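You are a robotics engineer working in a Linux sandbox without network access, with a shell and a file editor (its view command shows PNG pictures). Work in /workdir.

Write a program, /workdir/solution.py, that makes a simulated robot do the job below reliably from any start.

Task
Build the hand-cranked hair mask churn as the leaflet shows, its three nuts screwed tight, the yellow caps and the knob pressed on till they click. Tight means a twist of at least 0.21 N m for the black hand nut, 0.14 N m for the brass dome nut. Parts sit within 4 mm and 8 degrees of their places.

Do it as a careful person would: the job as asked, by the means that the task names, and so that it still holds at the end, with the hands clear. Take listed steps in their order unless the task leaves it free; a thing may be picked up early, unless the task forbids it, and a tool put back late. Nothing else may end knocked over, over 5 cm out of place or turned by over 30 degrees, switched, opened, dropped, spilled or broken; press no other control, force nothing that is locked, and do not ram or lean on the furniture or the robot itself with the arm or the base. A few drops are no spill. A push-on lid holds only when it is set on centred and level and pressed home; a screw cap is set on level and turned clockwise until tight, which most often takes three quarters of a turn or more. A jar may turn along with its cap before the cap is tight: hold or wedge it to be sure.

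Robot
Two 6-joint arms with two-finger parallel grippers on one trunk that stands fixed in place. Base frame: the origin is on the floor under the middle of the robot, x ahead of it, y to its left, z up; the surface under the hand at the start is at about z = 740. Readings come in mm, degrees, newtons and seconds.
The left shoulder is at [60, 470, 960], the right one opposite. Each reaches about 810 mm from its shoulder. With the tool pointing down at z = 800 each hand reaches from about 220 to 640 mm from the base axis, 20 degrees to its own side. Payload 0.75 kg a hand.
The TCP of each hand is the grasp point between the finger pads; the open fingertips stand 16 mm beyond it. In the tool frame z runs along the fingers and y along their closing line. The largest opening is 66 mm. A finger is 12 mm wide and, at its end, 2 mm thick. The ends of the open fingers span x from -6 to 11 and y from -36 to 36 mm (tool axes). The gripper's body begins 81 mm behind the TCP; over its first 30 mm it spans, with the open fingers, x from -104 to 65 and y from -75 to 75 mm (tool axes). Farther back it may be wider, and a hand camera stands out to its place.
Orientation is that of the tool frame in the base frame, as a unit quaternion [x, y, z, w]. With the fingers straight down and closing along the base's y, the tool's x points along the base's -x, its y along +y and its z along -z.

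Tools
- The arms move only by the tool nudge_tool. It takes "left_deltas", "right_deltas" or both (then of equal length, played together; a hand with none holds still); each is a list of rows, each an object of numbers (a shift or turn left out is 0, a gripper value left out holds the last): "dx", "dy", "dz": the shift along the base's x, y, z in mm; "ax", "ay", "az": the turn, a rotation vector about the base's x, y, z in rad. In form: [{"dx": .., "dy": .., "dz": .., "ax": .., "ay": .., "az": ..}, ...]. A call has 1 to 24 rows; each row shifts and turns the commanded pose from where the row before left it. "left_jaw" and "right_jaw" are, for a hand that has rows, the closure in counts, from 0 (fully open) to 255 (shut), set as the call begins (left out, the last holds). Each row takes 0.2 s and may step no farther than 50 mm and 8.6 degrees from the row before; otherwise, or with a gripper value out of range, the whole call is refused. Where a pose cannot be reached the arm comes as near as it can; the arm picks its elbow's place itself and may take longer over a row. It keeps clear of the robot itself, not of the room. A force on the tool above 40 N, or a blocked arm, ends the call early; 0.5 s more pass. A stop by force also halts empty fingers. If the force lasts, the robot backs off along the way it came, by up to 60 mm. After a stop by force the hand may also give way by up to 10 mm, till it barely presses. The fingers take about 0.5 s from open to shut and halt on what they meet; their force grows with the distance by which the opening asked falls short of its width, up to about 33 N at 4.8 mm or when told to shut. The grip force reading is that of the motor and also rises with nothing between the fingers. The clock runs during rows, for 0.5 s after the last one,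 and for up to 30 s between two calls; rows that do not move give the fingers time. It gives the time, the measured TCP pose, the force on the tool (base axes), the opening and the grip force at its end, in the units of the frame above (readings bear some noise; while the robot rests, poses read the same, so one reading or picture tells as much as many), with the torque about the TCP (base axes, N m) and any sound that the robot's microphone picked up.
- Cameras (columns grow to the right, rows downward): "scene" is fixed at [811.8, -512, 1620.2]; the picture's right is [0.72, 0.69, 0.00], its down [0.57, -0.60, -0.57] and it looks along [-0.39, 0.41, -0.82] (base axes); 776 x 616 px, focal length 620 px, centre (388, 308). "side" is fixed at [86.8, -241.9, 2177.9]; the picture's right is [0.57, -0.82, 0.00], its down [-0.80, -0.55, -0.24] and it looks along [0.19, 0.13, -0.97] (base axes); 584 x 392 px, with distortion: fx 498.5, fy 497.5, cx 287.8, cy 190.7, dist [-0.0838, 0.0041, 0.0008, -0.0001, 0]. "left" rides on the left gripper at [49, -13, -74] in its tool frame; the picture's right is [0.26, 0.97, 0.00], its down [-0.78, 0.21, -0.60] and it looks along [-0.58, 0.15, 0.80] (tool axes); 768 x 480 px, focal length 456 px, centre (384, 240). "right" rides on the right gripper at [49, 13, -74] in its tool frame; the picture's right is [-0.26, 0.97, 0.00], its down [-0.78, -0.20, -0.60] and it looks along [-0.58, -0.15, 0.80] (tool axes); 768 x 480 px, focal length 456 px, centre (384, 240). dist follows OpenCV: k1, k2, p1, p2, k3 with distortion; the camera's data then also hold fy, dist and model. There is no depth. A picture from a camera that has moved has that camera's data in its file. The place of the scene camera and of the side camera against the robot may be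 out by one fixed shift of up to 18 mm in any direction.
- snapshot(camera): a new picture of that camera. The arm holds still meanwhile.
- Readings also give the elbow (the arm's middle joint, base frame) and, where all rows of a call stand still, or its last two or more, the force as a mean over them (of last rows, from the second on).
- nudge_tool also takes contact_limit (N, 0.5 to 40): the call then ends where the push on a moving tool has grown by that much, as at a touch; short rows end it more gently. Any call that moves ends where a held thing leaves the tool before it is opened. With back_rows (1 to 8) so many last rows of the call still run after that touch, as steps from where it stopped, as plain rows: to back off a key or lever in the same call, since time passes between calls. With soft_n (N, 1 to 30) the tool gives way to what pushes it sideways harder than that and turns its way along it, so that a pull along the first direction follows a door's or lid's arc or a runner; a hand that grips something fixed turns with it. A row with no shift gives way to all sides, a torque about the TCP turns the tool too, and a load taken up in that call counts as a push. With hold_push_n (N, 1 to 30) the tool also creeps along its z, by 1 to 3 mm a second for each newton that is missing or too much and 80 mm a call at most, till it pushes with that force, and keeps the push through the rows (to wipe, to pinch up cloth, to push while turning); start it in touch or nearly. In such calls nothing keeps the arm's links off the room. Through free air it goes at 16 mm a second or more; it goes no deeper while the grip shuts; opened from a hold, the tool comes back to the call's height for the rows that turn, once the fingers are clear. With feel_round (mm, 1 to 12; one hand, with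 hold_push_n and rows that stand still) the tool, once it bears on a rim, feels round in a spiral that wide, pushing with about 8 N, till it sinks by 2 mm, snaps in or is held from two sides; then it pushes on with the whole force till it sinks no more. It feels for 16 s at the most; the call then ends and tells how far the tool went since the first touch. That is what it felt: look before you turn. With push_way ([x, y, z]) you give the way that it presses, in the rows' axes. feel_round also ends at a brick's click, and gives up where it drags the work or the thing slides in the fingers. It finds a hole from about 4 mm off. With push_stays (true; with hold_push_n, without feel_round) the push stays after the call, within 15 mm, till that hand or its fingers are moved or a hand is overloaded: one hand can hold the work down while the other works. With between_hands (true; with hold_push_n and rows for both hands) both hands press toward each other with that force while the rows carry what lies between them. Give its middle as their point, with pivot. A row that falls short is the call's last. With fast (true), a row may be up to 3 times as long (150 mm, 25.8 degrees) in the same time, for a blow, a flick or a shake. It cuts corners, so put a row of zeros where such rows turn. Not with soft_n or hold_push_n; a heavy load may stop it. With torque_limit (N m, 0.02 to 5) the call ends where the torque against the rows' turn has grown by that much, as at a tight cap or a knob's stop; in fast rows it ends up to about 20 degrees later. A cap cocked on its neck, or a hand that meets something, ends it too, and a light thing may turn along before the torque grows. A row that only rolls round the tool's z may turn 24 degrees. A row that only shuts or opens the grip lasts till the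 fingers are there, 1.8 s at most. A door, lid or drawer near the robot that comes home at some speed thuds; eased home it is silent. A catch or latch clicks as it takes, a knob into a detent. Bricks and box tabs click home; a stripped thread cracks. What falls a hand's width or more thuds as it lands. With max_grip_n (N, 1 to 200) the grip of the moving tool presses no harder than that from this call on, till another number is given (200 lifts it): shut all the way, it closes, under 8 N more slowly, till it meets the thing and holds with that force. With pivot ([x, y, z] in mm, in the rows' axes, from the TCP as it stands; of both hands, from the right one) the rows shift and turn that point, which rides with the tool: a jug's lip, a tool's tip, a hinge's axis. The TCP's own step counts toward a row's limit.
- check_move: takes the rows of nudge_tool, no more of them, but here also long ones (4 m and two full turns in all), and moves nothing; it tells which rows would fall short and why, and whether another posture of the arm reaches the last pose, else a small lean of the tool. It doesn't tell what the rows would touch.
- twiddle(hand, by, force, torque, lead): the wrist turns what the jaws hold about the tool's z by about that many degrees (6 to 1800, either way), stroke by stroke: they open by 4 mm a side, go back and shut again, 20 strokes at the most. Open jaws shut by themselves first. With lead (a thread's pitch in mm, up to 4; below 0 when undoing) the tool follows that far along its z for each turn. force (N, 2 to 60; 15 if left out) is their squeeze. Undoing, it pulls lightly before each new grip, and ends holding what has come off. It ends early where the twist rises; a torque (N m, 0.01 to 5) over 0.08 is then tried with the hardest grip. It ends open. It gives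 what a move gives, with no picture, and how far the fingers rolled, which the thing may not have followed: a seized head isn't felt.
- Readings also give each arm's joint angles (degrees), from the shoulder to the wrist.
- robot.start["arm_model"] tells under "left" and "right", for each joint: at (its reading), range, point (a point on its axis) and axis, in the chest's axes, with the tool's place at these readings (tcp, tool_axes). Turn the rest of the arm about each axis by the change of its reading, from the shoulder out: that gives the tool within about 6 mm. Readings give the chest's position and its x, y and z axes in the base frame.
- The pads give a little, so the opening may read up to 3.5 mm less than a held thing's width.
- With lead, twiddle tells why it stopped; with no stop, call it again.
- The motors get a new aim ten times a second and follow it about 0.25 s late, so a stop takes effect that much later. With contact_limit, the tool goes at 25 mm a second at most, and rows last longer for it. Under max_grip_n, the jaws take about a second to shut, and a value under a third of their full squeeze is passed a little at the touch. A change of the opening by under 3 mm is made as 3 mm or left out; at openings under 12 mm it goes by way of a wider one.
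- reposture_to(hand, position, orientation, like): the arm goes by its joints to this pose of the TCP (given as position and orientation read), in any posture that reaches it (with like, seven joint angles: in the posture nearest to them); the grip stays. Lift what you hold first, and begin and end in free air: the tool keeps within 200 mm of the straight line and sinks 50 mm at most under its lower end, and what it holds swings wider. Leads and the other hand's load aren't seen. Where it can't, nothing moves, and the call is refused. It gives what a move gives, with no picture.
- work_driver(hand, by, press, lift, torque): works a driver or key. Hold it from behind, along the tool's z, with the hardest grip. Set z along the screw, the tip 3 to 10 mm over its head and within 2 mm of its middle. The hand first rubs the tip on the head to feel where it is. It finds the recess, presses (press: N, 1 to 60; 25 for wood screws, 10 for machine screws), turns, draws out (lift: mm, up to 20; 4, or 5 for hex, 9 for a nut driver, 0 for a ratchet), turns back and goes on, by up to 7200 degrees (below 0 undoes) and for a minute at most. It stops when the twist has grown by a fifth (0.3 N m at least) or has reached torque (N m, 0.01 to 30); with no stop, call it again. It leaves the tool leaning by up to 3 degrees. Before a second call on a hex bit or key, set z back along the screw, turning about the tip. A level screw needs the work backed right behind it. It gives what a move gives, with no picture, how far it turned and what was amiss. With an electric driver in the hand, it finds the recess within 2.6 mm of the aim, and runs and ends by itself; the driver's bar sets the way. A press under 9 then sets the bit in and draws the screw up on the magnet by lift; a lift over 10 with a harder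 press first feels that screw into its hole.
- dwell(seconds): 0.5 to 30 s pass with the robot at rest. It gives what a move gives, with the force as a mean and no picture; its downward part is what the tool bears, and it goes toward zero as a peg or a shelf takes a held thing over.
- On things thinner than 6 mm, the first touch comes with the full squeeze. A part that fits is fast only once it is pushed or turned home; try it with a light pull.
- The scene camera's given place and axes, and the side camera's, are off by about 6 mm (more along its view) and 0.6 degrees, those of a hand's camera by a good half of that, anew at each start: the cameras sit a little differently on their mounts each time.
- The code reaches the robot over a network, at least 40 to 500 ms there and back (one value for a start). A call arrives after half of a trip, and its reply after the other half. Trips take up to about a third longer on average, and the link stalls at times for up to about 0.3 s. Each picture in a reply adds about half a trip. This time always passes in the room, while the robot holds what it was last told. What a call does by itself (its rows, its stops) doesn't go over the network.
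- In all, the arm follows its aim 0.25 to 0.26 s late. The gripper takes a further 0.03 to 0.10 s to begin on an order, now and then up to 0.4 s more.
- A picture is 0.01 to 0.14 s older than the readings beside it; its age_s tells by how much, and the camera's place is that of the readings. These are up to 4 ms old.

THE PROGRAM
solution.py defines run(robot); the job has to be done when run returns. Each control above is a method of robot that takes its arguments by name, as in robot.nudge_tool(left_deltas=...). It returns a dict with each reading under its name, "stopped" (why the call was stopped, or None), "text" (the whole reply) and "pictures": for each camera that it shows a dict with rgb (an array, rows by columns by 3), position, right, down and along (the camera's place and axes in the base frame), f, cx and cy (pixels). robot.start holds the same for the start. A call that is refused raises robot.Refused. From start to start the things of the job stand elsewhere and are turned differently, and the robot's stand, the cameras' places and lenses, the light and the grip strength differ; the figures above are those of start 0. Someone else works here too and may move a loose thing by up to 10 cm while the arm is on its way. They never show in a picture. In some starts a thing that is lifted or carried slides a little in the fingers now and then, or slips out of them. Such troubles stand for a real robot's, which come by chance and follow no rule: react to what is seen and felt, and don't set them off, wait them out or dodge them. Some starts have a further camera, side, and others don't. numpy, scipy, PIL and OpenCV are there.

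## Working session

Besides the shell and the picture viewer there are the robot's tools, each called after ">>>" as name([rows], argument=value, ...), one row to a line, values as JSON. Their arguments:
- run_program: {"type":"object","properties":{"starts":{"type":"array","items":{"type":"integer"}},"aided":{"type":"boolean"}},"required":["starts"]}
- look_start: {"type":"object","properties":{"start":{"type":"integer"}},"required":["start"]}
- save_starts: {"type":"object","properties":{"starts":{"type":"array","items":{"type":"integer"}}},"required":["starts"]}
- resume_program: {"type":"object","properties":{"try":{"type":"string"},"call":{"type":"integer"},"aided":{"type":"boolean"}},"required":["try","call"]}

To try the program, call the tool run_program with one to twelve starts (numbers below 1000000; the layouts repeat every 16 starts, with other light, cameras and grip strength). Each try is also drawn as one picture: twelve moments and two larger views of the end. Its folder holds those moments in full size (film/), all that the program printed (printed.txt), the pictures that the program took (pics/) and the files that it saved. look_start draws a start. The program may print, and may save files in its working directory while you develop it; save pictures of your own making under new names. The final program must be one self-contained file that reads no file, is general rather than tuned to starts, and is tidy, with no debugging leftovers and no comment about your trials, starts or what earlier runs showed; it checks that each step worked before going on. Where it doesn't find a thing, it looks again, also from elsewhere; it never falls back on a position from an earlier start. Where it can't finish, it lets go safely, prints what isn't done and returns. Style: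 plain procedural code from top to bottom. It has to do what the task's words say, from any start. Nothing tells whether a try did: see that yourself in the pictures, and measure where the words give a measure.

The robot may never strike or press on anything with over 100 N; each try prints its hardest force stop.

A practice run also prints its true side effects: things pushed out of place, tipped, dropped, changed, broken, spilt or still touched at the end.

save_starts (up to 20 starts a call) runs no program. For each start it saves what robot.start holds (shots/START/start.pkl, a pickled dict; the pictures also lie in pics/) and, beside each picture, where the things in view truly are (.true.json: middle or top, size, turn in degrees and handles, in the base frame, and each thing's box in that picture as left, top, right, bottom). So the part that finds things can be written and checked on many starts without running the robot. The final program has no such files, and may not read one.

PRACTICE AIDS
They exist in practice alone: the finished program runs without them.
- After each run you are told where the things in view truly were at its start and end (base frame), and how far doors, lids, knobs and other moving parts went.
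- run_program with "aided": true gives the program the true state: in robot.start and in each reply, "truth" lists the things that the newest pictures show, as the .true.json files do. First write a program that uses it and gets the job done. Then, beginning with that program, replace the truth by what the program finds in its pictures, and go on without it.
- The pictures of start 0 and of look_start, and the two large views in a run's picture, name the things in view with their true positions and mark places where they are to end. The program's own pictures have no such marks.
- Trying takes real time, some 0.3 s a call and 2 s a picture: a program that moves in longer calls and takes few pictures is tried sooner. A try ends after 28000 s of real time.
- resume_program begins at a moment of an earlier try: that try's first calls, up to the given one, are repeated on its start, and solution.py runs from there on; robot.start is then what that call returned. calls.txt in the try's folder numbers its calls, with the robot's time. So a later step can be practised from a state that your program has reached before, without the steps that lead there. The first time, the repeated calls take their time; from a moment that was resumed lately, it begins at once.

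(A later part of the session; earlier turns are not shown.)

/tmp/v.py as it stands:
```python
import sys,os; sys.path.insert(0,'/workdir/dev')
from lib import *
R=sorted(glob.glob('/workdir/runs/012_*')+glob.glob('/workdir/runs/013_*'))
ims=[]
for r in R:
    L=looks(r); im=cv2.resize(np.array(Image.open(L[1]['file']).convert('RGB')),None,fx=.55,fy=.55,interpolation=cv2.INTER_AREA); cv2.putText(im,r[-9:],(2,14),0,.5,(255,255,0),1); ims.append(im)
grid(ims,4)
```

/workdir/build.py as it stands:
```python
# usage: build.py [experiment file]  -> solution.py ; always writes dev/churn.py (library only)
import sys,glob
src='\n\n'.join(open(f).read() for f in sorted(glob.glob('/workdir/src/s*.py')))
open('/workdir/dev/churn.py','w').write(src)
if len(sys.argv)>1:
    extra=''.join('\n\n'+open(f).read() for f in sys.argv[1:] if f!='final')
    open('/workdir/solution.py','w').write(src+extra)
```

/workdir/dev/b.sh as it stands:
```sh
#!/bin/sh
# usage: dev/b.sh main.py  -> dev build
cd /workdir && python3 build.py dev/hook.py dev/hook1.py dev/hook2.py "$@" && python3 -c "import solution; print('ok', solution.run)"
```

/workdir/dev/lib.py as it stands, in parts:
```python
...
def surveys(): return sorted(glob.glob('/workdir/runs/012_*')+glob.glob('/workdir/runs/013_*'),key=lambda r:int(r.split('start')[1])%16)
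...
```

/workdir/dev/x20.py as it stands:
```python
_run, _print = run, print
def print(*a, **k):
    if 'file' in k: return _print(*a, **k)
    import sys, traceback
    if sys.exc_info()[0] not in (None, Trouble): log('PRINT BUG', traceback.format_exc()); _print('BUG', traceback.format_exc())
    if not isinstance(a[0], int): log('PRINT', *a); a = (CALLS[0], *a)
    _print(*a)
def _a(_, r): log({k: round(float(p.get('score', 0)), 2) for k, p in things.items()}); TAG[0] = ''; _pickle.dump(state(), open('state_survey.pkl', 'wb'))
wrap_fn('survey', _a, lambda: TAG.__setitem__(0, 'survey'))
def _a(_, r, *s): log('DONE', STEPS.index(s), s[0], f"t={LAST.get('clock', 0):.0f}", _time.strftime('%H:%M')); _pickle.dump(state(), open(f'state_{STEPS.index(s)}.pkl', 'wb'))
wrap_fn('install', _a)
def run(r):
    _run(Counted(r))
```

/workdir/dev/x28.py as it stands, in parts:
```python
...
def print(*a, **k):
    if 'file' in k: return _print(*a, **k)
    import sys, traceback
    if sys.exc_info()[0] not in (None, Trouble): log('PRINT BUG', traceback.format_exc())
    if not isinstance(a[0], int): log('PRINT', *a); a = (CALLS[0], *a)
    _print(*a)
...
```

```bash
cd /workdir; cat src/sa_steps.py
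```

```text
# ---------------------------------------------------------------- building

# The leaflet's steps: the kind of part, its seat on the base (x, y, z, yaw in degrees), the kind of part that it goes on,
# and how far above its seat it meets that.
STEPS = (('pot', (25, 0, 18, 0), 'base', 5), ('bar', (25, 0, 21.7, 0), 'base', 66),
         ('paddle', (5, 0, 34, 0), 'bar', 28), ('paddle', (45, 0, 34, 0), 'bar', 28),
         ('sleeve', (-105, 0, 18, 0), 'base', 102), ('sleeve', (105, 0, 18, 0), 'base', 102),
         ('bridge', (0, 0, 100, 0), 'base', 37),
         ('nut', (105, 0, 108, 0), 'base', 12), ('nut', (-105, 0, 108, 0), 'base', 12),
         ('collar', (-45, 0, 108, 0), 'base', 63), ('bush', (5, 0, 101.5, 0), 'paddle', 33), ('bush', (45, 0, 101.5, 0), 'paddle', 33),
         ('gear', (5, 0, 116, 90), 'paddle', 21), ('gear', (45, 0, 116, 0), 'paddle', 21),
         ('cap', (5, 0, 129, 0), 'paddle', 8), ('cap', (45, 0, 129, 0), 'paddle', 8),
         ('big gear', (-45, 0, 116, 0), 'base', 55), ('crank', (-45, 0, 150, 90), 'big gear', 21),
         ('dome nut', (-45, 0, 162, 0), 'base', 9), ('knob', (-45, 45, 159, 0), 'crank', 17))
# How far above their seats squares or teeth meet, and the steps in degrees by which the part is turned there till it drops in.
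TURNS = {'gear': (13, 6), 'big gear': (12, 4), 'crank': (10, 4)}
# The twist to which nuts are tightened, how far above their seats their threads begin, and how far the wrist swings to either side.
TIGHT, THREAD, SWING = {'nut': .3, 'dome nut': .22}, 7, 150 * DEG
# The light grip with which nuts are run down, and the twist at which they count as snug.
RUNNING = {'nut': (12, .12), 'dome nut': (19, .1)}


def nearest_built(name, seat):
    return min((key for key in built() if things[key]['name'] == name), key=lambda key: norm((things[key]['seat'] - seat)[:3, 3]))


def goal_on(host, seat):
    """Where a seat is, going by where the part is that carries it."""
    return things[host]['T'] @ inverse(things[host]['seat']) @ seat


def plan_step(name, seat, rise):
    """The cheapest way to bring a loose part of a kind to a seat: its cost, its legs and the part's key."""
    goals = turned(things['base']['T'] @ seat, KINDS[name]['period'])
    tilts = np.zeros(1) if name in TIGHT else np.arange(-50, 51, 5)
    plans = [(*plan_fetch(key, part['T'], goals, rise, tilts), key) for key, part in things.items()
             if part['name'] == name and key not in built()]
    return min(plans, key=lambda plan: plan[0])


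def bring_within_reach(name, seat, rise):
    """Slides the base towards one arm where that makes a step much easier; gives the plan for the step."""
    start, plan, gain = things['base']['T'], plan_step(name, seat, rise), 1.5 if name in TIGHT else 4.5
    best = plan[0] - gain, None
    for hand in SIDE if max(leg[0] for leg in plan[1]) > gain + 1 else ():
        site = base_site([seat[:3, 3] + 10 * UP], [hand])
        if norm(apply(site, STUD_TOPS) - apply(start, STUD_TOPS)).max() > 8 and (cost := plan_slide(site)[0]) < best[0]:
            move_churn(site @ inverse(start))
            best = min(best, (cost + plan_step(name, seat, rise)[0], site), key=lambda way: way[0])
            move_churn(start @ inverse(site))
    if best[1] is None:
        return plan
    slide_base(best[1])
    return plan_step(name, seat, rise)


def centre_base():
    """Slides the base to where both arms reach it best."""
    points = [AXLE_TOP, *STUD_TOPS]
    site, now = base_site(points, SIDE), stretch(things['base']['T'], points, SIDE)
    if now > 575 and stretch(site, points, SIDE) < now - 4:
        slide_base(site)


def fetch(name, seat, rise):
    """Takes up a loose part of a kind; gives the hand, and the seat turned as the part is to come on it."""
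    for key in [key for key, part in things.items() if part['name'] == name and part.get('unsure')]:
        check_ends(key)
    cost, legs, key = bring_within_reach(name, seat, rise)
    if cost == np.inf:
        if things[key]['falls'] and lean(things[key]['T']) > 60 * DEG:
            topple(key)
        raise Trouble(f'no hand can bring the {key} to its place as it lies')
    for leg in legs:
        _, hand, grasp, goal = leg
        pick(key, hand, grasp)
        if leg is not legs[-1]:
            set_down(hand, goal)
    return hand, inverse(things['base']['T']) @ goal


def watch(hand):
    """Lets the free hand look at the churn and the held part, and takes the churn to lie against that part as it shows."""
    key, helper = arms[hand]['held'], other(hand)
    stud = max(apply(things['base']['T'], STUD_TOPS), key=lambda point: point[1] * SIDE[helper])
    for view in views_of(helper, [(stud, 80)], 210, 25):
        if check_churn(view):
            seen = refined([view], things[key], apart(key), [3, 3, 3, .02, .02, .02], CLOSE)
            if seen['share'] > .4:
                move_churn(things[key]['T'] @ inverse(seen['T']))


def aim(hand, host, seat, entry):
    """Looks at the host and the held part, and lines that up just above where they meet; gives the goal."""
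    arm, goal = arms[hand], goal_on(host, seat)
    blind = arm['held'] == 'bridge'
    if not blind:
        for view in close_views(hand, goal @ at(0, 0, entry + 20) @ inverse(arm['grip']), apply(goal, [0, 0, entry]), 15):
            check_grip(view)
            if check_churn(view) and check_play(view, host):
                break
        else:
            need_churn(view)
            raise Trouble(f'the {host} is not in its place')
    travel(hand, goal_on(host, seat) @ at(0, 0, entry + 24) @ inverse(arm['grip']))
    for _ in range(5):
        hover(hand, goal_on(host, seat), entry + 8)
        view = look(hand)
        if not check_grip(view):
            raise Trouble(f'it is unclear how the {arm["held"]} lies in the fingers')
        if blind:
            watch(hand)
        else:
            check_churn(view, again=True)
        goal = goal_on(host, seat)
        if aside(hand, goal) < .9 and height(hand, goal) > entry + 2 and lean(inverse(goal) @ held_pose(hand)) < 1.5 * DEG:
            break
    return goal


def shift_to(hand, goal, within):
    """Draws the held part, with what it sits on, close to a goal; tells whether it followed."""
    T, beyond = goal @ inverse(arms[hand]['grip']), np.zeros(3)
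    for _ in range(4):
        if aside(hand, goal) > within:
            go(hand, shifted(T, beyond), rest=1, touching=True)
            beyond += np.clip((T - arms[hand]['T'])[:3, 3], -2.5, 2.5)
    return aside(hand, goal) < within + 1.3


def rub(hand, goal, rim):
    """Lowers the held part past the level of a rim while the waist and the wrist, which stick least, lead it round in circles."""
    t = np.linspace(0, 1, 24)[:, None]
    line = pose(goal[:3, :3], apply(goal, UP * ((1 - t) * max(height(hand, goal), rim) + t * (rim - 4))))
    circles = np.sqrt(4 * t * (1 - t)) * np.cos(t * [25, 0, 0, 0, 25, 17] - [0, 0, 0, 0, np.pi / 2, 0]) * [.2, 0, 0, 0, .5, .5] * DEG
    follow({hand: joints_for(hand, line @ inverse(arms[hand]['grip'])) + circles}, touching=True)


def enter(hand, goal, rim, level):
    """Lowers the held part past a rim to a level, and rubs it round if it stays on that rim; tells whether it got there."""
    if not lower(hand, goal, level):
        rub(hand, goal, rim)
    return lower(hand, goal, level)


def mesh(hand, goal, place):
    """Lowers a part with a square or teeth, turning it to and fro till it drops in, and then turns it as its place is turned."""
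    arm = arms[hand]
    level, step = TURNS[things[arm['held']]['name']]
    lower(hand, goal, level + 3)
    if arm['held'] != 'big gear':
        enter(hand, goal, level, level - 6)
    for count in (1, -1, 2, -2, 3, -3, 0):
        if lower(hand, goal, level - 6):
            break
        nudge(hand, UP * 4)
        go(hand, goal @ at(0, 0, level - 1, count * step * DEG) @ inverse(arm['grip']), touching=True)
    if not lower(hand, goal, level - 6) or not lower(hand, goal, .5):
        return False
    turn_to(hand, place)
    return True


def turn_to(hand, place):
    """Turns the held part about its axis, with the gears that it drives, as its place is turned."""
    askew = wrap(heading(place) - heading(held_pose(hand)))
    if abs(askew) > 3 * DEG:
        go(hand, held_pose(hand) @ at(0, 0, 0, askew) @ inverse(arms[hand]['grip']), touching=True)


def press(hand):
    """Presses the held part home; tells whether it clicked."""
    T = arms[hand]['T']
    sounds.clear()
    for force in (24, 33, 48, 62):
        bear(hand, T, force)
        if any('snap' in sound or 'click' in sound for sound in sounds):
            return True
    return False


def seat_bridge(hand, goal):
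    """Brings the bridge, which is over the paddles, onto both studs and presses it down, since it jams there when tilted."""
    lower(hand, goal, 25)
    rub(hand, goal, 20)
    lower(hand, goal, .5)
    if height(hand, goal) < 8:
        bear(hand, arms[hand]['T'], 24)
    return height(hand, goal) < 2


def settle(hand, goal, seat, entry):
    """Brings the held part from above its goal into its seat, a nut onto its thread; tells whether it got there."""
    name, place = things[arms[hand]['held']]['name'], things['base']['T'] @ seat
    end = THREAD if name in TIGHT else .5
    if not enter(hand, goal, entry, max(entry - 6, end)):
        return False
    if name in TURNS:
        return mesh(hand, goal, place)
    if name == 'bridge':
        return seat_bridge(hand, goal)
    if name == 'bush':
        lower(hand, place, 9.5)
        shift_to(hand, place @ at(0, 0, 9.5), .9)
        return enter(hand, place, 6.5, end)
    if not lower(hand, goal, end) or name in ('cap', 'knob') and not press(hand):
        return False
    if name == 'paddle':
        return shift_to(hand, place @ at(0, 0, 1.5), 1.1)
    if name in ('bar', 'knob'):
        shift_to(hand, place @ at(0, 0, -1.5 if name == 'knob' else 1.5), 1.1)
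    if name in TIGHT:
        bear(hand, arms[hand]['T'], 3)
        roll(hand, SWING, torque_limit=.15)
    return True


def clearance(key, seat):
    """How far a part is above a seat."""
    return (inverse(things['base']['T'] @ seat) @ things[key]['T'])[2, 3]


def over_nut(hand, key):
    """The upright pose in which a hand, with its wrist swung back, grips a nut."""
    T = pose(DOWN, things[key]['T'][:3, 3] + 20 * UP)
    return T @ at(0, 0, 0, -SWING - joints_for(hand, T)[5])


def tighten(hand, key, seat):
    """Turns a nut that sits on its thread with a light grip, stroke by stroke, till it is snug, and then tight with a hard grip."""
    arm, name = arms[hand], things[key]['name']
    width, snug, tight = HOLDS[name][0][4] + 9, False, False
    for _ in range(24):
        things[key]['T'] = seated(key, seat) @ at(0, 0, np.clip(clearance(key, seat), 0, THREAD + 1))
        if norm((over_nut(hand, key) - arm['T'])[:3, 3] / [3.5, 3.5, 10]) > 1:
            travel(hand, shifted(over_nut(hand, key), UP * 22), jaw=width)
        roll(hand, -SWING)
        view = look(hand)
        need_churn(view)
        if not check_part([view], key, [1, 1, 1.5, .005, .005, .15], (0, -2.5, 2.5)):
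            things[key]['lost'] = True
            raise Trouble(f'the {key} is not on its thread')
        miss = (over_nut(hand, key) - arm['T'])[:3, 3]
        if norm(miss[:2]) > 2.2 or abs(miss[2]) > 2.7 or lean(arm['T']) < 178 * DEG:
            close_in(hand, over_nut(hand, key), width)
        set_jaw(hand, 0, max_grip_n=200 if snug else RUNNING[name][0])
        if snug:
            tight = arm['width'] > width - 12 and not roll(hand, arm['q'][5] + 35 * DEG, pace=1.5, torque_limit=TIGHT[name])
        nearly = clearance(key, seat) < .5
        snug = not snug and not roll(hand, 0 if nearly else SWING, pace=10 if nearly else 16, torque_limit=RUNNING[name][1])
        set_jaw(hand, width)
        if tight:
            return
    raise Trouble(f'the {key} does not get tight')


def steep(hand, point):
    """A hand's pose, turned about a point if need be so that its camera looks well down."""
    T = arms[hand]['T']
    sight = (T @ arms[hand]['mount'])[:3, 2]
    return twist(np.r_[0, 0, 0, unit(np.cross(UP, sight)) * max(np.arccos(-sight[2]) - 62 * DEG, 0)], point) @ T


def shows_well(view, key):
    """Tells whether a part fits a view closely and other parts leave a good deal of it in sight."""
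    part = things[key]
    return part['share'] > .45 and len(outline(view, part, apart(key))['uv']) > .4 * len(outline(view, part)['uv'])


def verify(hand, key, seat):
    """Looks, from several sides if need be, whether a part that was let go sits in its seat, and enters it as built."""
    things[key]['T'], seen = seated(key, seat), None
    point, name = middle(things[key]), things[key]['name']
    for view in close_views(hand, steep(hand, point), point, min(things[key]['size'], 40)):
        things[key]['seat'] = seat
        check_churn(view)
        if check_part([view], key, [2, 2, 1.5, .015, .015, .06], (0, -2.5, 3, 6)) and shows_well(view, key):
            seen = things[key]['T']
            off = inverse(seated(key, seat)) @ seen
            if off[2, 3] < 3 and norm(off[:2, 3]) < 4 and lean(off) < 6 * DEG:
                snap(key)
                for movable in {key, 'crank'} & {*built()}:
                    check_play(view, movable)
                return
        things[key].update(T=seated(key, seat), seat=None)
    things[key]['lost'] = seen is None
    if seen is not None:
        things[key].update(T=seen, placed=things[key]['placed'] if name in TIGHT else None)
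    raise Trouble(f'the {key} does not sit in its place')


def fouls(hand, goal):
    """Tells whether the fingers would meet something before the held part, as it now lies in them, is at a goal."""
    arm = arms[hand]
    return headroom(heights(apart(arm['held'])), goal @ inverse(arm['grip']), np.vstack(finger_corners(CLAW, arm['width']))) < -4


def put_on(name, seat, host, entry):
    """Fetches a part and leaves it in its seat; gives the hand, the part's key and the seat turned as the part is."""
    hand, seat = fetch(name, seat, entry + 25)
    key = arms[hand]['held']
    for x, y in ((0, 0), (0, 0), (1.2, 0), (-1.2, 0), (0, 1.2), (0, -1.2)):
        goal = aim(hand, host, seat @ at(x, y, 0), entry) @ at(-x, -y, 0)
        if settle(hand, goal, seat, entry):
            let_go(hand)
            return hand, key, seat
        nudge(hand, UP * (entry + 15 - height(hand, goal)), pace=8)
        if fouls(hand, goal):
            break
    raise Trouble(f'the {key} does not go into its place')


def install(name, place, host_name, entry):
    """Does one step of the leaflet; a part that was placed in an earlier attempt is only tightened and looked at."""
    seat = at(*place[:3], place[3] * DEG)
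    host = nearest_built(host_name, seat)
    started = [part['placed'] for key, part in things.items() if part.get('placed') and key not in built()]
    hand, key, seat = started[0] if started else put_on(name, seat, host, entry)
    things[key]['placed'] = hand, key, seat
    park(other(hand))
    if name in TIGHT:
        tighten(hand, key, seat)
    verify(hand, key, seat)
    if name == 'bush':
        snap(host)


def plan_halt(hand):
    """A free place on the table where a hand can lay down what it holds, or else the place that it came from."""
    arm = arms[hand]
    part = things[arm['held']]
    upright = [turned(spot, 0) for spot in free_spots(part, np.eye(3), [hand])]
    goals = upright if lean(held_pose(hand)) < 40 * DEG else halts(part, held_pose(hand))
    goals = np.vstack([*goals, [part['home']]])
    costs = grip_costs(hand, goals @ inverse(arm['grip']), dict(part, T=goals[0]), apart(arm['held']), 30)
    return goals[np.r_[costs[:-1], 100].argmin()]


def free_hands():
    """Stands what is held on the table, and takes both hands clear."""
    for hand, arm in arms.items():
        if arm['held']:
            set_down(hand, plan_halt(hand))
        elif arm['width'] < 60:
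            set_jaw(hand, min(arm['width'] + 14, 66))
        park(hand)


def recover():
    """Frees both hands, and finds anew what is not known to be where it was."""
    if things.get('base', {}).get('lost'):
        search_churn()
    free_hands()
    for key in [key for key, part in things.items() if part.get('lost')]:
        search(key, middle(things[key]))
```

```bash
cd /workdir/dev; export OMP_NUM_THREADS=1; cat /tmp/dry7.txt | tail -30; python3 - <<'E'
from lib import *
for i,s in enumerate(surveys()): print(i,s)
E
```

```text
0 /workdir/runs/012_start96
1 /workdir/runs/012_start97
2 /workdir/runs/012_start98
3 /workdir/runs/012_start99
4 /workdir/runs/012_start100
5 /workdir/runs/013_start1108
6 /workdir/runs/012_start101
7 /workdir/runs/012_start102
8 /workdir/runs/012_start103
9 /workdir/runs/012_start104
10 /workdir/runs/012_start105
11 /workdir/runs/012_start106
12 /workdir/runs/012_start107
13 /workdir/runs/013_start2109
14 /workdir/runs/013_start3118
15 /workdir/runs/013_start4127
```

```bash
cd /workdir/dev; export OMP_NUM_THREADS=1; timeout 500 python3 t_find.py 12 14 15 0 3 4 7; cat /tmp/dry7.txt | tail -30
```

```text
107 33 
3118 34  BAD bush [-4. -1. -0.] t0/0 y0
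4127 38 
96 41 
99 38  BAD cap [-0. -1. -1.] t6/0 y0
100 40 
102 37 
7 6 [] 116 {'rows': 6414, 'calls': 914, 'strokes': 6} [461,-29,90] pot:L20 !!Trouble: the pot is not where it was.@pick<pick_<fetch<put_on<install pot:L20 bar:L20 pad:L30 pad:L50 sle:L5 sle:R10 sle:L10 bri:L35 nut:R-0 nut:L-0 !!Trouble: the nut 2 is not on its thread.@tighten<install !!Trouble: the nut 2 is not on its thread.@tighten<install nut:R-0 !!Trouble: the nut is not on its thread.@tighten<install !!Trouble: the churn is not where it was.@need_churn<tighten<install <<claw -3 go<travel<park<free_hands>> col:R30 bus:L30 bus:L20 gea:R15 gea:R20 !!Trouble: the gear 2 does not go into its place.@put_on<install gea:R20 cap:R20 cap:R30 big:R15 cra:R10 [457,-73,90] !!Trouble: the churn is not where it was.@need_churn<slide_base<slide_<bring_within_reach<fetch<put_on<install [457,-73,90] dom:R35 !!Trouble: the dome nut is not where it was.@pick<pick_<fetch<put_on<install dom:R-40 dom:R-0 kno:R50
```

```bash
cd /workdir; grep -n "ATTEMPTS" dev/hook*.py dev/x20.py; sed -i 's/^ATTEMPTS *= *4/ATTEMPTS = 6/' dev/hook*.py; grep -n "ATTEMPTS" dev/hook*.py; sh dev/b.sh dev/x20.py; df -h /workdir | tail -1; du -sh runs
```

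```text
dev/hook2.py:19:ATTEMPTS = 4
dev/hook2.py:19:ATTEMPTS = 6
ok <function run at 0x7fee93700540>
/dev/vda        252G  4.7G   77G   6% /
3.0G	runs
```

>>> run_program(starts=[59,62])

```text
start 59: the program ran to its end; ended at 2174 s after 1097 calls; force stops 0; side effects: none; picture: runs/043_start59/film.png
truly, at the start (base frame, mm): churn base middle [493.0, 10.0, 808.0], turned -90.0 degrees; enamel pot middle [550.0, 232.0, 783.0], turned -90.0 degrees; pivot bar middle [326.0, 444.0, 765.0], turned -74.0 degrees; wire paddle middle [428.0, 210.0, 800.0], turned -90.0 degrees; black sleeve middle [408.0, 360.0, 789.0], turned -90.0 degrees; brass bush middle [320.0, 170.0, 755.0], turned -87.0 degrees; small gear middle [614.0, -303.0, 754.0], turned 8.0 degrees; wire paddle middle [358.0, 284.0, 800.0], turned -64.0 degrees; black sleeve middle [343.0, 360.0, 789.0], turned -90.0 degrees; brass bush middle [457.0, 429.0, 748.0], turned 22.0 degrees; small gear middle [559.0, -424.0, 746.0], turned 130.0 degrees; green bridge middle [348.0, -16.0, 791.0], turned -70.0 degrees; steel collar middle [492.0, -221.0, 752.0], turned -139.0 degrees; big gear middle [601.0, -228.0, 770.0], turned -7.0 degrees; crank arm middle [442.0, -212.0, 761.0], turned -93.0 degrees; yellow shaft cap middle [564.0, -355.0, 755.0], turned 82.0 degrees
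truly, at the end (base frame, mm): churn base middle [450.0, -70.0, 808.0], turned -91.0 degrees; enamel pot middle [450.0, -45.0, 801.0], turned -150.0 degrees; pivot bar middle [449.0, -45.0, 790.0], turned 91.0 degrees; wire paddle middle [450.0, -65.0, 834.0], turned -88.0 degrees; black sleeve middle [448.0, -174.0, 807.0], turned 150.0 degrees; brass bush middle [449.0, -65.0, 856.0], turned -147.0 degrees; small gear middle [449.0, -65.0, 870.0], turned 2.0 degrees; wire paddle middle [449.0, -25.0, 834.0], turned -91.0 degrees; black sleeve middle [450.0, 35.0, 807.0], turned -120.0 degrees; brass bush middle [449.0, -25.0, 856.0], turned -70.0 degrees; small gear middle [449.0, -25.0, 870.0], turned -92.0 degrees; green bridge middle [449.0, -69.0, 883.0], turned -91.0 degrees; steel collar middle [449.0, -114.0, 860.0], turned -96.0 degrees; big gear middle [449.0, -114.0, 886.0], turned 89.0 degrees; crank arm middle [429.0, -114.0, 910.0], turned 178.0 degrees; yellow shaft cap middle [450.0, -65.0, 883.0], turned -170.0 degrees
380 Trouble: the nut is not where it was.
392 found nut 0.66 [ 397.5 -172.5  757.2] tilt 1 was [ 387.6 -240.7  756.3]
1097 The churn is built.

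start 62: the program ran to its end; ended at 2210 s after 1066 calls; force stops 0; side effects: none; picture: runs/043_start62/film.png
truly, at the start (base frame, mm): churn base middle [469.0, -35.0, 808.0], turned -89.0 degrees; enamel pot middle [550.0, 182.0, 783.0], turned -90.0 degrees; pivot bar middle [535.0, 356.0, 768.0], turned -5.0 degrees; wire paddle middle [395.0, 157.0, 800.0], turned -34.0 degrees; black sleeve middle [408.0, 310.0, 789.0], turned -90.0 degrees; brass bush middle [331.0, 128.0, 755.0], turned -2.0 degrees; small gear middle [584.0, -377.0, 754.0], turned 44.0 degrees; wire paddle middle [488.0, 290.0, 800.0], turned -110.0 degrees; black sleeve middle [343.0, 310.0, 789.0], turned -90.0 degrees; brass bush middle [299.0, 381.0, 748.0], turned -34.0 degrees; small gear middle [553.0, -465.0, 746.0], turned 89.0 degrees; green bridge middle [353.0, -40.0, 791.0], turned -90.0 degrees; steel collar middle [470.0, -230.0, 752.0], turned -90.0 degrees; big gear middle [558.0, -245.0, 770.0], turned -90.0 degrees; crank arm middle [452.0, -284.0, 761.0], turned 158.0 degrees; yellow shaft cap middle [380.0, -321.0, 755.0], turned -42.0 degrees
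truly, at the end (base frame, mm): churn base middle [484.0, -120.0, 808.0], turned -89.0 degrees; enamel pot middle [483.0, -95.0, 801.0], turned -130.0 degrees; pivot bar middle [484.0, -96.0, 790.0], turned 91.0 degrees; wire paddle middle [484.0, -76.0, 834.0], turned 3.0 degrees; black sleeve middle [484.0, -225.0, 807.0], turned -150.0 degrees; brass bush middle [484.0, -116.0, 856.0], turned 73.0 degrees; small gear middle [484.0, -116.0, 870.0], turned -180.0 degrees; wire paddle middle [484.0, -116.0, 834.0], turned -90.0 degrees; black sleeve middle [484.0, -15.0, 807.0], turned -58.0 degrees; brass bush middle [483.0, -76.0, 856.0], turned 47.0 degrees; small gear middle [483.0, -76.0, 870.0], turned 93.0 degrees; green bridge middle [484.0, -121.0, 883.0], turned -90.0 degrees; steel collar middle [485.0, -166.0, 860.0], turned -46.0 degrees; big gear middle [484.0, -166.0, 886.0], turned 91.0 degrees; crank arm middle [464.0, -166.0, 910.0], turned -180.0 degrees; yellow shaft cap middle [484.0, -116.0, 883.0], turned -87.0 degrees
1066 The churn is built.
```

View /workdir/runs/043_start59/film.png

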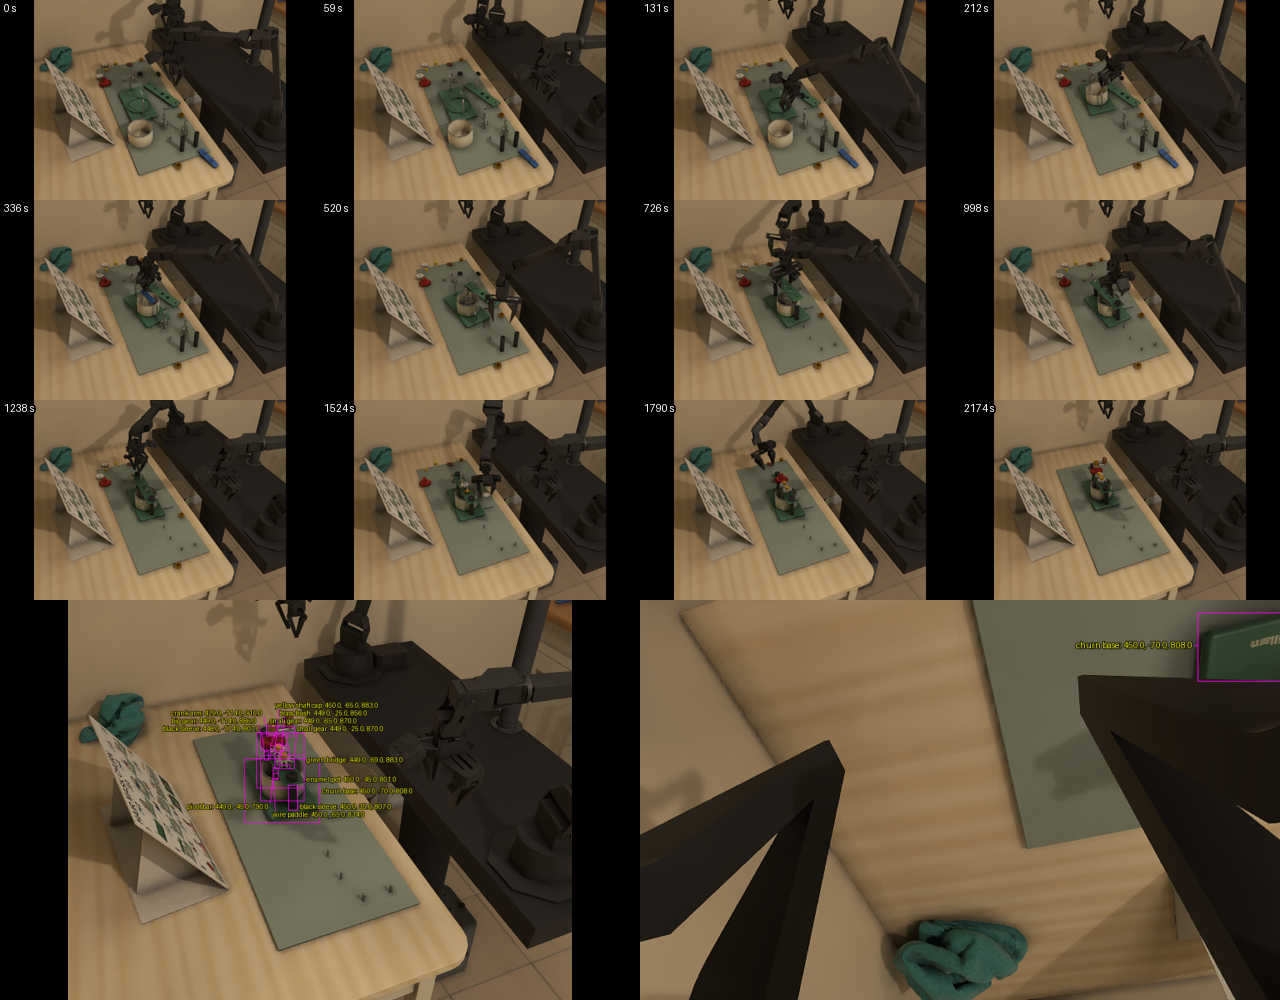

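```bash
cd /workdir; grep -E "DONE|PRINT|slid" runs/043_start59/log.txt | cut -c1-200; grep -E "DONE|PRINT|slid" runs/043_start62/log.txt | cut -c1-200; cat dev/t_stat.py; python3 dev/t_stat.py runs/043_start59 runs/043_start62 2>&1 | tail -60
```

```text
72 slid [490.6  10.5 747.9] [482.6 -41.5 747.9] [480.5 -41.5 748.7] 600 597
96 DONE 0 pot t=212 21:28
126 slid [480.6 -41.  747.9] [464.6  55.  747.9] [459.7  56.5 748. ] 609 639
175 DONE 1 bar t=360 21:31
208 DONE 2 paddle t=430 21:32
245 DONE 3 paddle t=513 21:34
284 DONE 4 sleeve t=577 21:36
323 DONE 5 sleeve t=640 21:38
376 DONE 6 bridge t=754 21:41
380 PRINT Trouble: the nut is not where it was.
492 DONE 7 nut t=1000 21:49
518 slid [456.5  58.4 748.1] [452.5  14.4 748.1] [451.4  14.4 747.8] 560 616
622 DONE 8 nut t=1250 21:57
655 DONE 9 collar t=1305 21:59
690 DONE 10 bush t=1364 22:01
720 DONE 11 bush t=1417 22:02
751 DONE 12 gear t=1479 22:04
803 DONE 13 gear t=1581 22:06
849 DONE 14 cap t=1674 22:09
877 DONE 15 cap t=1726 22:11
909 DONE 16 big gear t=1784 22:12
941 DONE 17 crank t=1849 22:14
971 slid [450.7  13.2 748.2] [450.7 -66.8 748.2] [447.7 -68.7 747.9] 596 556
1054 DONE 18 dome nut t=2077 22:23
1094 DONE 19 knob t=2164 22:25
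1097 PRINT The churn is built.
73 slid [470.6 -33.3 747.9] [462.6 -41.3 747.9] [458.  -41.9 747.5] 584 580
100 DONE 0 pot t=219 21:28
143 DONE 1 bar t=309 21:30
180 DONE 2 paddle t=394 21:32
213 DONE 3 paddle t=453 21:33
269 DONE 4 sleeve t=560 21:36
308 DONE 5 sleeve t=629 21:38
370 DONE 6 bridge t=774 21:41
397 slid [457.7 -43.1 747.7] [461.7  -7.1 747.7] [456.6  -1.6 747.7] 556 606
506 DONE 7 nut t=1073 21:51
582 DONE 8 nut t=1228 21:56
612 DONE 9 collar t=1279 21:57
645 DONE 10 bush t=1338 21:59
679 DONE 11 bush t=1399 22:00
706 DONE 12 gear t=1458 22:01
755 DONE 13 gear t=1559 22:04
785 DONE 14 cap t=1617 22:06
810 DONE 15 cap t=1670 22:08
840 DONE 16 big gear t=1731 22:10
872 DONE 17 crank t=1801 22:12
906 slid [454.7  -0.9 749.5] [ 490.7 -112.9  749.5] [ 485.7 -118.6  748.3] 636 555
1004 DONE 18 dome nut t=2076 22:22
1063 DONE 19 knob t=2199 22:25
1066 PRINT The churn is built.
import re,sys,glob
for r in sys.argv[1:]:
    r=glob.glob('/workdir/runs/'+r+'*')[0]; out=[]; aims=fails=hov=0; fmax=0; last=0; fat=0; stops=0
    for l in open(r+'/log.txt'):
        if ' aimed ' in l: aims+=1
        if ' hover ' in l: hov+=1
        if re.match(r'\d+ lower \S+ False',l): fails+=1
        if 'passed its limit' in l: stops+=1
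        for m in re.finditer(r'F=\[(.+?)\]',l):
            f=sum(float(x)**2 for x in m.group(1).split())**.5
            if f>fmax: fmax,fat=f,l.split()[0]
        m=re.match(r'(\d+) DONE (\d+) (.+?) t=',l)
        if m:
            n=int(m.group(1)); out.append(f"{m.group(3)[:4]}:{n-last}"+(f" a{aims}" if aims>1 else '')+(f" f{fails}" if fails else '')+(f" F{fmax:.0f}@{fat}" if fmax>20 and m.group(3) not in('cap','knob') else '')+(f" S{stops}" if stops else '')); last=n; aims=fails=hov=fmax=stops=0
    print(r.split('/')[-1],' | '.join(out))
Traceback (most recent call last):
  File "/workdir/dev/t_stat.py", line 3, in <module>
    r=glob.glob('/workdir/runs/'+r+'*')[0]; out=[]; aims=fails=hov=0; fmax=0; last=0; fat=0; stops=0
      ~~~~~~~~~~~~~~~~~~~~~~~~~~~~~~~~~^^^
IndexError: list index out of range
```

```bash
cd /workdir; python3 dev/t_stat.py 043_start59 043_start62; for r in 59 62; do echo == $r; grep -n -E "heard|torque" runs/043_start$r/log.txt | cut -c1-220 | tail -32; done; ls runs/043_start59 | head -40; cat dev/v.py
```

```text
043_start59 pot:96 | bar:79 | padd:33 | padd:37 | slee:39 | slee:39 | brid:53 | nut:116 | nut:130 | coll:33 | bush:35 | bush:30 | gear:31 | gear:52 | cap:46 a2 f2 | cap:28 | big :32 | cran:32 f1 | dome:113 | knob:40
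043_start62 pot:100 | bar:43 | padd:37 | padd:33 | slee:56 | slee:39 | brid:62 f1 F25@364 | nut:136 f1 F28@386 | nut:76 | coll:30 | bush:33 | bush:34 | gear:27 | gear:49 f1 | cap:30 | cap:25 | big :30 f1 | cran:32 f1 | dome:132 F26@895 | knob:59
== 59
538:427   nudge_tool {'left_deltas': 7, 'torque_limit': 0.15} t=869 l p=[441.5 159.7 886.3] F=[ 3.7 -1.9 11.6] w=27.6 g=33.3  
548:434   nudge_tool {'left_deltas': 19, 'torque_limit': 0.12} t=882 l p=[434.7 160.4 883. ] F=[-4.4  3.   7.4] w=28.0 g=9.8  
566:449   nudge_tool {'left_deltas': 19, 'torque_limit': 0.12} t=913 l p=[437.9 160.7 884.6] F=[-2.5  0.6  0.4] w=29.2 g=9.6  
574:454   nudge_tool {'left_deltas': 19, 'torque_limit': 0.12} t=924 l p=[437.2 160.6 881.5] F=[ 2.2 -2.5 -0.2] w=29.2 g=9.8  
585:462   nudge_tool {'left_deltas': 19, 'torque_limit': 0.12} t=941 l p=[437.8 160.6 879.9] F=[-0.6  0.1 -0.2] w=28.8 g=9.7  
595:469   nudge_tool {'left_deltas': 19, 'torque_limit': 0.12} t=955 l p=[437.9 160.5 881.8] F=[ 0.5 -1.1 -0.8] w=28.0 g=9.6  
605:476   nudge_tool {'left_deltas': 19, 'torque_limit': 0.12} t=969 l p=[436.9 160.7 876.9] F=[ 2.1 -1.6  1.8] w=29.2 g=9.4  
615:483   nudge_tool {'left_deltas': 19, 'torque_limit': 0.12} t=983 l p=[438.1 160.9 879.5] F=[ 0.3  0.7 -1.1] w=29.2 g=9.6 stopped in row 18 (left hand): the torque grew by the amount asked; the commanded pose is now t
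623:488   nudge_tool {'left_deltas': 24, 'torque_limit': 0.3} t=996 l p=[437.2 158.7 881.6] F=[-2.5  1.1  0.2] w=27.6 g=32.5 stopped in row 21 (left hand): the torque grew by the amount asked; the commanded pose is now t
711:557   nudge_tool {'right_deltas': 7, 'torque_limit': 0.15} t=1122 r p=[450.7 -89.6 886.3] F=[1.6 2.1 2.2] w=28.4 g=33.4  
720:563   nudge_tool {'right_deltas': 19, 'torque_limit': 0.12} t=1133 r p=[450.4 -90.9 883.8] F=[-4.6 -3.7  0. ] w=28.0 g=9.5  
730:570   nudge_tool {'right_deltas': 19, 'torque_limit': 0.12} t=1148 r p=[450.2 -91.8 880.5] F=[6.2 5.5 6.4] w=28.0 g=9.9  
738:575   nudge_tool {'right_deltas': 19, 'torque_limit': 0.12} t=1159 r p=[450.3 -91.4 881.1] F=[0.9 1.2 0.8] w=29.2 g=9.5  
749:583   nudge_tool {'right_deltas': 19, 'torque_limit': 0.12} t=1175 r p=[450.7 -90.1 881.8] F=[-1.  -2.   1.4] w=29.2 g=9.8  
759:590   nudge_tool {'right_deltas': 19, 'torque_limit': 0.12} t=1189 r p=[450.5 -91.1 879.4] F=[0.9 0.1 2.2] w=28.0 g=10.3  
769:597   nudge_tool {'right_deltas': 19, 'torque_limit': 0.12} t=1204 r p=[450.8 -89.8 878.1] F=[3.2 3.  2.1] w=28.4 g=9.5  
779:604   nudge_tool {'right_deltas': 19, 'torque_limit': 0.12} t=1218 r p=[446.9 -84.3 877.8] F=[ 0.9  1.5 -0.4] w=26.4 g=8.6 stopped in row 18 (right hand): the torque grew by the amount asked; the commanded pose is no
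796:618   nudge_tool {'right_deltas': 24, 'torque_limit': 0.3} t=1246 r p=[449.4 -91.5 880.5] F=[2.5 3.5 3.3] w=28.0 g=32.9 stopped in row 9 (right hand): the torque grew by the amount asked; the commanded pose is now th
1124:843   nudge_tool {'right_deltas': 10} t=1669 r p=[450.9  12.5 897.8] F=[ 6.9  9.9 31.3] w=16.8 g=33.2  heard: snap
1167:871   nudge_tool {'right_deltas': 11} t=1721 r p=[450.9  49.1 897.5] F=[ 3.2  4.8 26.1] w=16.8 g=33.0  heard: snap
1346:997   nudge_tool {'right_deltas': 7, 'torque_limit': 0.15} t=1970 r p=[ 446.6 -113.1  937.8] F=[-0.8  0.3  1.6] w=22.4 g=32.5  
1357:1005   nudge_tool {'right_deltas': 19, 'torque_limit': 0.1} t=1985 r p=[ 446.2 -113.8  941.7] F=[-4.2 -3.4 -0.1] w=23.2 g=19.5  
1365:1010   nudge_tool {'right_deltas': 19, 'torque_limit': 0.1} t=1995 r p=[ 446.3 -114.4  938.1] F=[3.2 2.2 5.9] w=22.8 g=18.9  
1373:1015   nudge_tool {'right_deltas': 19, 'torque_limit': 0.1} t=2006 r p=[ 446.4 -114.1  938. ] F=[2.6 1.6 4. ] w=22.8 g=18.6  
1381:1020   nudge_tool {'right_deltas': 19, 'torque_limit': 0.1} t=2018 r p=[ 446.2 -114.7  936.3] F=[0.9 0.5 0.4] w=23.2 g=19.0  
1389:1025   nudge_tool {'right_deltas': 19, 'torque_limit': 0.1} t=2028 r p=[ 446.2 -114.2  936. ] F=[1.8 0.1 0.6] w=22.8 g=18.7  
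1397:1030   nudge_tool {'right_deltas': 19, 'torque_limit': 0.1} t=2040 r p=[ 446.  -114.8  935.3] F=[-1.5 -1.  -0.1] w=22.8 g=18.8  
1409:1039   nudge_tool {'right_deltas': 15, 'torque_limit': 0.1} t=2058 r p=[ 447.  -113.   931.8] F=[2.2 0.9 4.9] w=23.2 g=19.8  
1419:1046   nudge_tool {'right_deltas': 16, 'torque_limit': 0.1} t=2068 r p=[ 448.9 -115.7  930.5] F=[2.  2.2 1.9] w=22.8 g=17.9 stopped in row 7 (right hand): the torque grew by the amount asked; the commanded pose is n
1427:1051   nudge_tool {'right_deltas': 24, 'torque_limit': 0.22} t=2075 r p=[ 446.9 -113.9  930.8] F=[-3.5 -2.6 -0.6] w=22.4 g=32.9 stopped in row 7 (right hand): the torque grew by the amount asked; the commanded pose 
1484:1089   nudge_tool {'right_deltas': 8} t=2158 r p=[ 394.5 -115.1  924.9] F=[ 1.4  3.7 23.4] w=20.8 g=32.7  heard: snap
== 62
552:440   nudge_tool {'left_deltas': 7, 'torque_limit': 0.15} t=943 l p=[455.8  99.3 882.5] F=[ 2.  -2.7 10.3] w=27.5 g=33.2  
565:450   nudge_tool {'left_deltas': 19, 'torque_limit': 0.12} t=961 l p=[455.  100.  881.8] F=[-0.3  0.1  1.6] w=29.2 g=10.1  
573:455   nudge_tool {'left_deltas': 19, 'torque_limit': 0.12} t=973 l p=[454.2  99.9 879.1] F=[-1.4  1.3  0. ] w=29.2 g=10.0  
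581:460   nudge_tool {'left_deltas': 19, 'torque_limit': 0.12} t=984 l p=[453.7 100.1 878.4] F=[-1.8  2.8  2.1] w=28.0 g=10.1  
591:467   nudge_tool {'left_deltas': 19, 'torque_limit': 0.12} t=999 l p=[454.7  99.9 877.3] F=[-3.5  3.3  0.7] w=29.2 g=9.8  
601:474   nudge_tool {'left_deltas': 19, 'torque_limit': 0.12} t=1014 l p=[454.9 100.  878.3] F=[ 0.7 -0.9  0.3] w=29.2 g=10.0  
611:481   nudge_tool {'left_deltas': 19, 'torque_limit': 0.12} t=1029 l p=[454.4 100.  878.7] F=[-3.9  3.5  3.6] w=28.0 g=10.3  
619:486   nudge_tool {'left_deltas': 19, 'torque_limit': 0.12} t=1040 l p=[451.9  97.7 876.1] F=[ 1.7 -1.1  2.9] w=28.5 g=9.9 stopped in row 18 (left hand): the torque grew by the amount asked; the commanded pose is now 
638:502   nudge_tool {'left_deltas': 24, 'torque_limit': 0.3} t=1070 l p=[455.2  98.4 877.7] F=[-0.2  0.   1.5] w=27.8 g=32.8 stopped in row 5 (left hand): the torque grew by the amount asked; the commanded pose is now t
674:525   nudge_tool {'right_deltas': 7, 'torque_limit': 0.15} t=1116 r p=[ 455.  -113.2  884.4] F=[ 3.1  1.3 12.1] w=27.8 g=32.6  
685:533   nudge_tool {'right_deltas': 19, 'torque_limit': 0.12} t=1131 r p=[ 455.1 -112.5  881. ] F=[1.2 1.8 0.9] w=29.2 g=9.4  
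695:540   nudge_tool {'right_deltas': 19, 'torque_limit': 0.12} t=1145 r p=[ 454.9 -113.4  879.2] F=[0.7 0.  1.9] w=29.2 g=9.9  
705:547   nudge_tool {'right_deltas': 19, 'torque_limit': 0.12} t=1160 r p=[ 455.5 -112.4  883.1] F=[0.6 0.5 3.2] w=28.0 g=10.1  
715:554   nudge_tool {'right_deltas': 19, 'torque_limit': 0.12} t=1175 r p=[ 455.1 -112.9  879.7] F=[3.3 2.5 2.9] w=29.2 g=9.7  
723:559   nudge_tool {'right_deltas': 19, 'torque_limit': 0.12} t=1186 r p=[ 454.8 -114.   877.4] F=[ 0.7 -0.1  0.3] w=29.2 g=9.8  
733:566   nudge_tool {'right_deltas': 19, 'torque_limit': 0.12} t=1201 r p=[ 455.2 -113.2  879.5] F=[2.2 1.7 4.7] w=28.0 g=9.7  
743:573   nudge_tool {'right_deltas': 19, 'torque_limit': 0.12} t=1215 r p=[ 451.1 -108.8  876.2] F=[-1.7  0.6  1.6] w=28.0 g=8.4 stopped in row 17 (right hand): the torque grew by the amount asked; the commanded pose is
751:578   nudge_tool {'right_deltas': 24, 'torque_limit': 0.3} t=1223 r p=[ 455.8 -112.3  879.8] F=[-4.4 -4.7 -3.3] w=28.8 g=33.1 stopped in row 7 (right hand): the torque grew by the amount asked; the commanded pose is 
1047:778   nudge_tool {'right_deltas': 10} t=1610 r p=[456.7  -8.2 894.4] F=[ 3.4  4.3 27.4] w=16.8 g=33.0  heard: snap
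1089:805   nudge_tool {'right_deltas': 10} t=1665 r p=[457.6  32.3 892.5] F=[ 9.  11.1 26.4] w=16.5 g=32.9  heard: snap
1275:933   nudge_tool {'right_deltas': 7, 'torque_limit': 0.15} t=1938 r p=[ 484.6 -171.6  935.8] F=[-9.9 -6.2  2.4] w=22.5 g=33.0  
1287:942   nudge_tool {'right_deltas': 19, 'torque_limit': 0.1} t=1955 r p=[ 485.3 -169.9  934.6] F=[-6.5 -4.3 -0.4] w=23.0 g=18.9  
1298:950   nudge_tool {'right_deltas': 19, 'torque_limit': 0.1} t=1972 r p=[ 485.7 -169.   934.5] F=[-2.1 -1.1 -0.1] w=23.2 g=19.8  
1308:957   nudge_tool {'right_deltas': 19, 'torque_limit': 0.1} t=1986 r p=[ 485.7 -169.2  936.7] F=[-1.4 -0.3  1.9] w=23.0 g=19.2  
1318:964   nudge_tool {'right_deltas': 19, 'torque_limit': 0.1} t=2000 r p=[ 485.6 -169.6  932.8] F=[0.1 0.1 3.1] w=23.0 g=19.1  
1328:971   nudge_tool {'right_deltas': 19, 'torque_limit': 0.1} t=2014 r p=[ 485.2 -169.7  930.8] F=[-0.6 -0.2  1.4] w=23.2 g=19.1  
1338:978   nudge_tool {'right_deltas': 19, 'torque_limit': 0.1} t=2028 r p=[ 485.2 -170.3  931.7] F=[0.5 0.4 5.3] w=23.0 g=19.2  
1348:985   nudge_tool {'right_deltas': 16, 'torque_limit': 0.1} t=2042 r p=[ 485.4 -169.8  929.2] F=[-0.6 -0.2  3.2] w=22.8 g=18.4  
1359:993   nudge_tool {'right_deltas': 15, 'torque_limit': 0.1} t=2056 r p=[ 485.3 -169.8  930.5] F=[5.2 3.9 3.6] w=22.5 g=17.5 stopped in row 14 (right hand): the torque grew by the amount asked; the commanded pose is n
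1370:1001   nudge_tool {'right_deltas': 24, 'torque_limit': 0.22} t=2073 r p=[ 485.6 -170.1  930.1] F=[-2.6 -2.2 -2.1] w=22.5 g=32.8 stopped in row 21 (right hand): the torque grew by the amount asked; the commanded pose
1451:1058   nudge_tool {'right_deltas': 8} t=2194 r p=[ 434.4 -171.8  931.1] F=[ 2.5  1.3 22.9] w=21.0 g=33.2  heard: snap
calls.txt
film
film.png
log.txt
looks.pkl
moves.pkl
pics
printed.txt
solution.py
state_0.pkl
state_1.pkl
state_10.pkl
state_11.pkl
state_12.pkl
state_13.pkl
state_14.pkl
state_15.pkl
state_16.pkl
state_17.pkl
state_18.pkl
state_19.pkl
state_2.pkl
state_3.pkl
state_4.pkl
state_5.pkl
state_6.pkl
state_7.pkl
state_8.pkl
state_9.pkl
state_survey.pkl
v0049.jpg
v0054.jpg
v0069.jpg
v0072.jpg
v0075.jpg
v0084.jpg
v0089.jpg
v0096.jpg
v0100.jpg
v0107.jpg
# usage: v.py run [call numbers or a-b] : sheet of overlays
import sys,glob; from PIL import Image; import numpy as np
d=glob.glob(f'/workdir/runs/{sys.argv[1]}*')[0]; fs=sorted(glob.glob(d+'/v*.jpg')); num=lambda f:int(f[-8:-4]); out=[]
for a in sys.argv[2:]:
    lo,hi=(map(int,a.split('-')) if '-' in a else (int(a),int(a))); out+=[f for f in fs if lo<=num(f)<=hi]
out=out or fs; cols=1 if len(out)==1 else 2 if len(out)<=4 else 3; w=768 if cols<3 else 600
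ims=[np.array(Image.open(f).resize((w,w*5//8),Image.LANCZOS)) for f in out[:12]]; ims+=[ims[0]*0]*(-len(ims)%cols)
Image.fromarray(np.vstack([np.hstack(ims[i:i+cols]) for i in range(0,len(ims),cols)])).save('/tmp/a.png')
```

```bash
cd /workdir; python3 dev/v.py 043_start59 1054-1097; cp /tmp/a.png /tmp/b.png; python3 dev/v.py 043_start62 1004-1066
```

```text
(no output)
```

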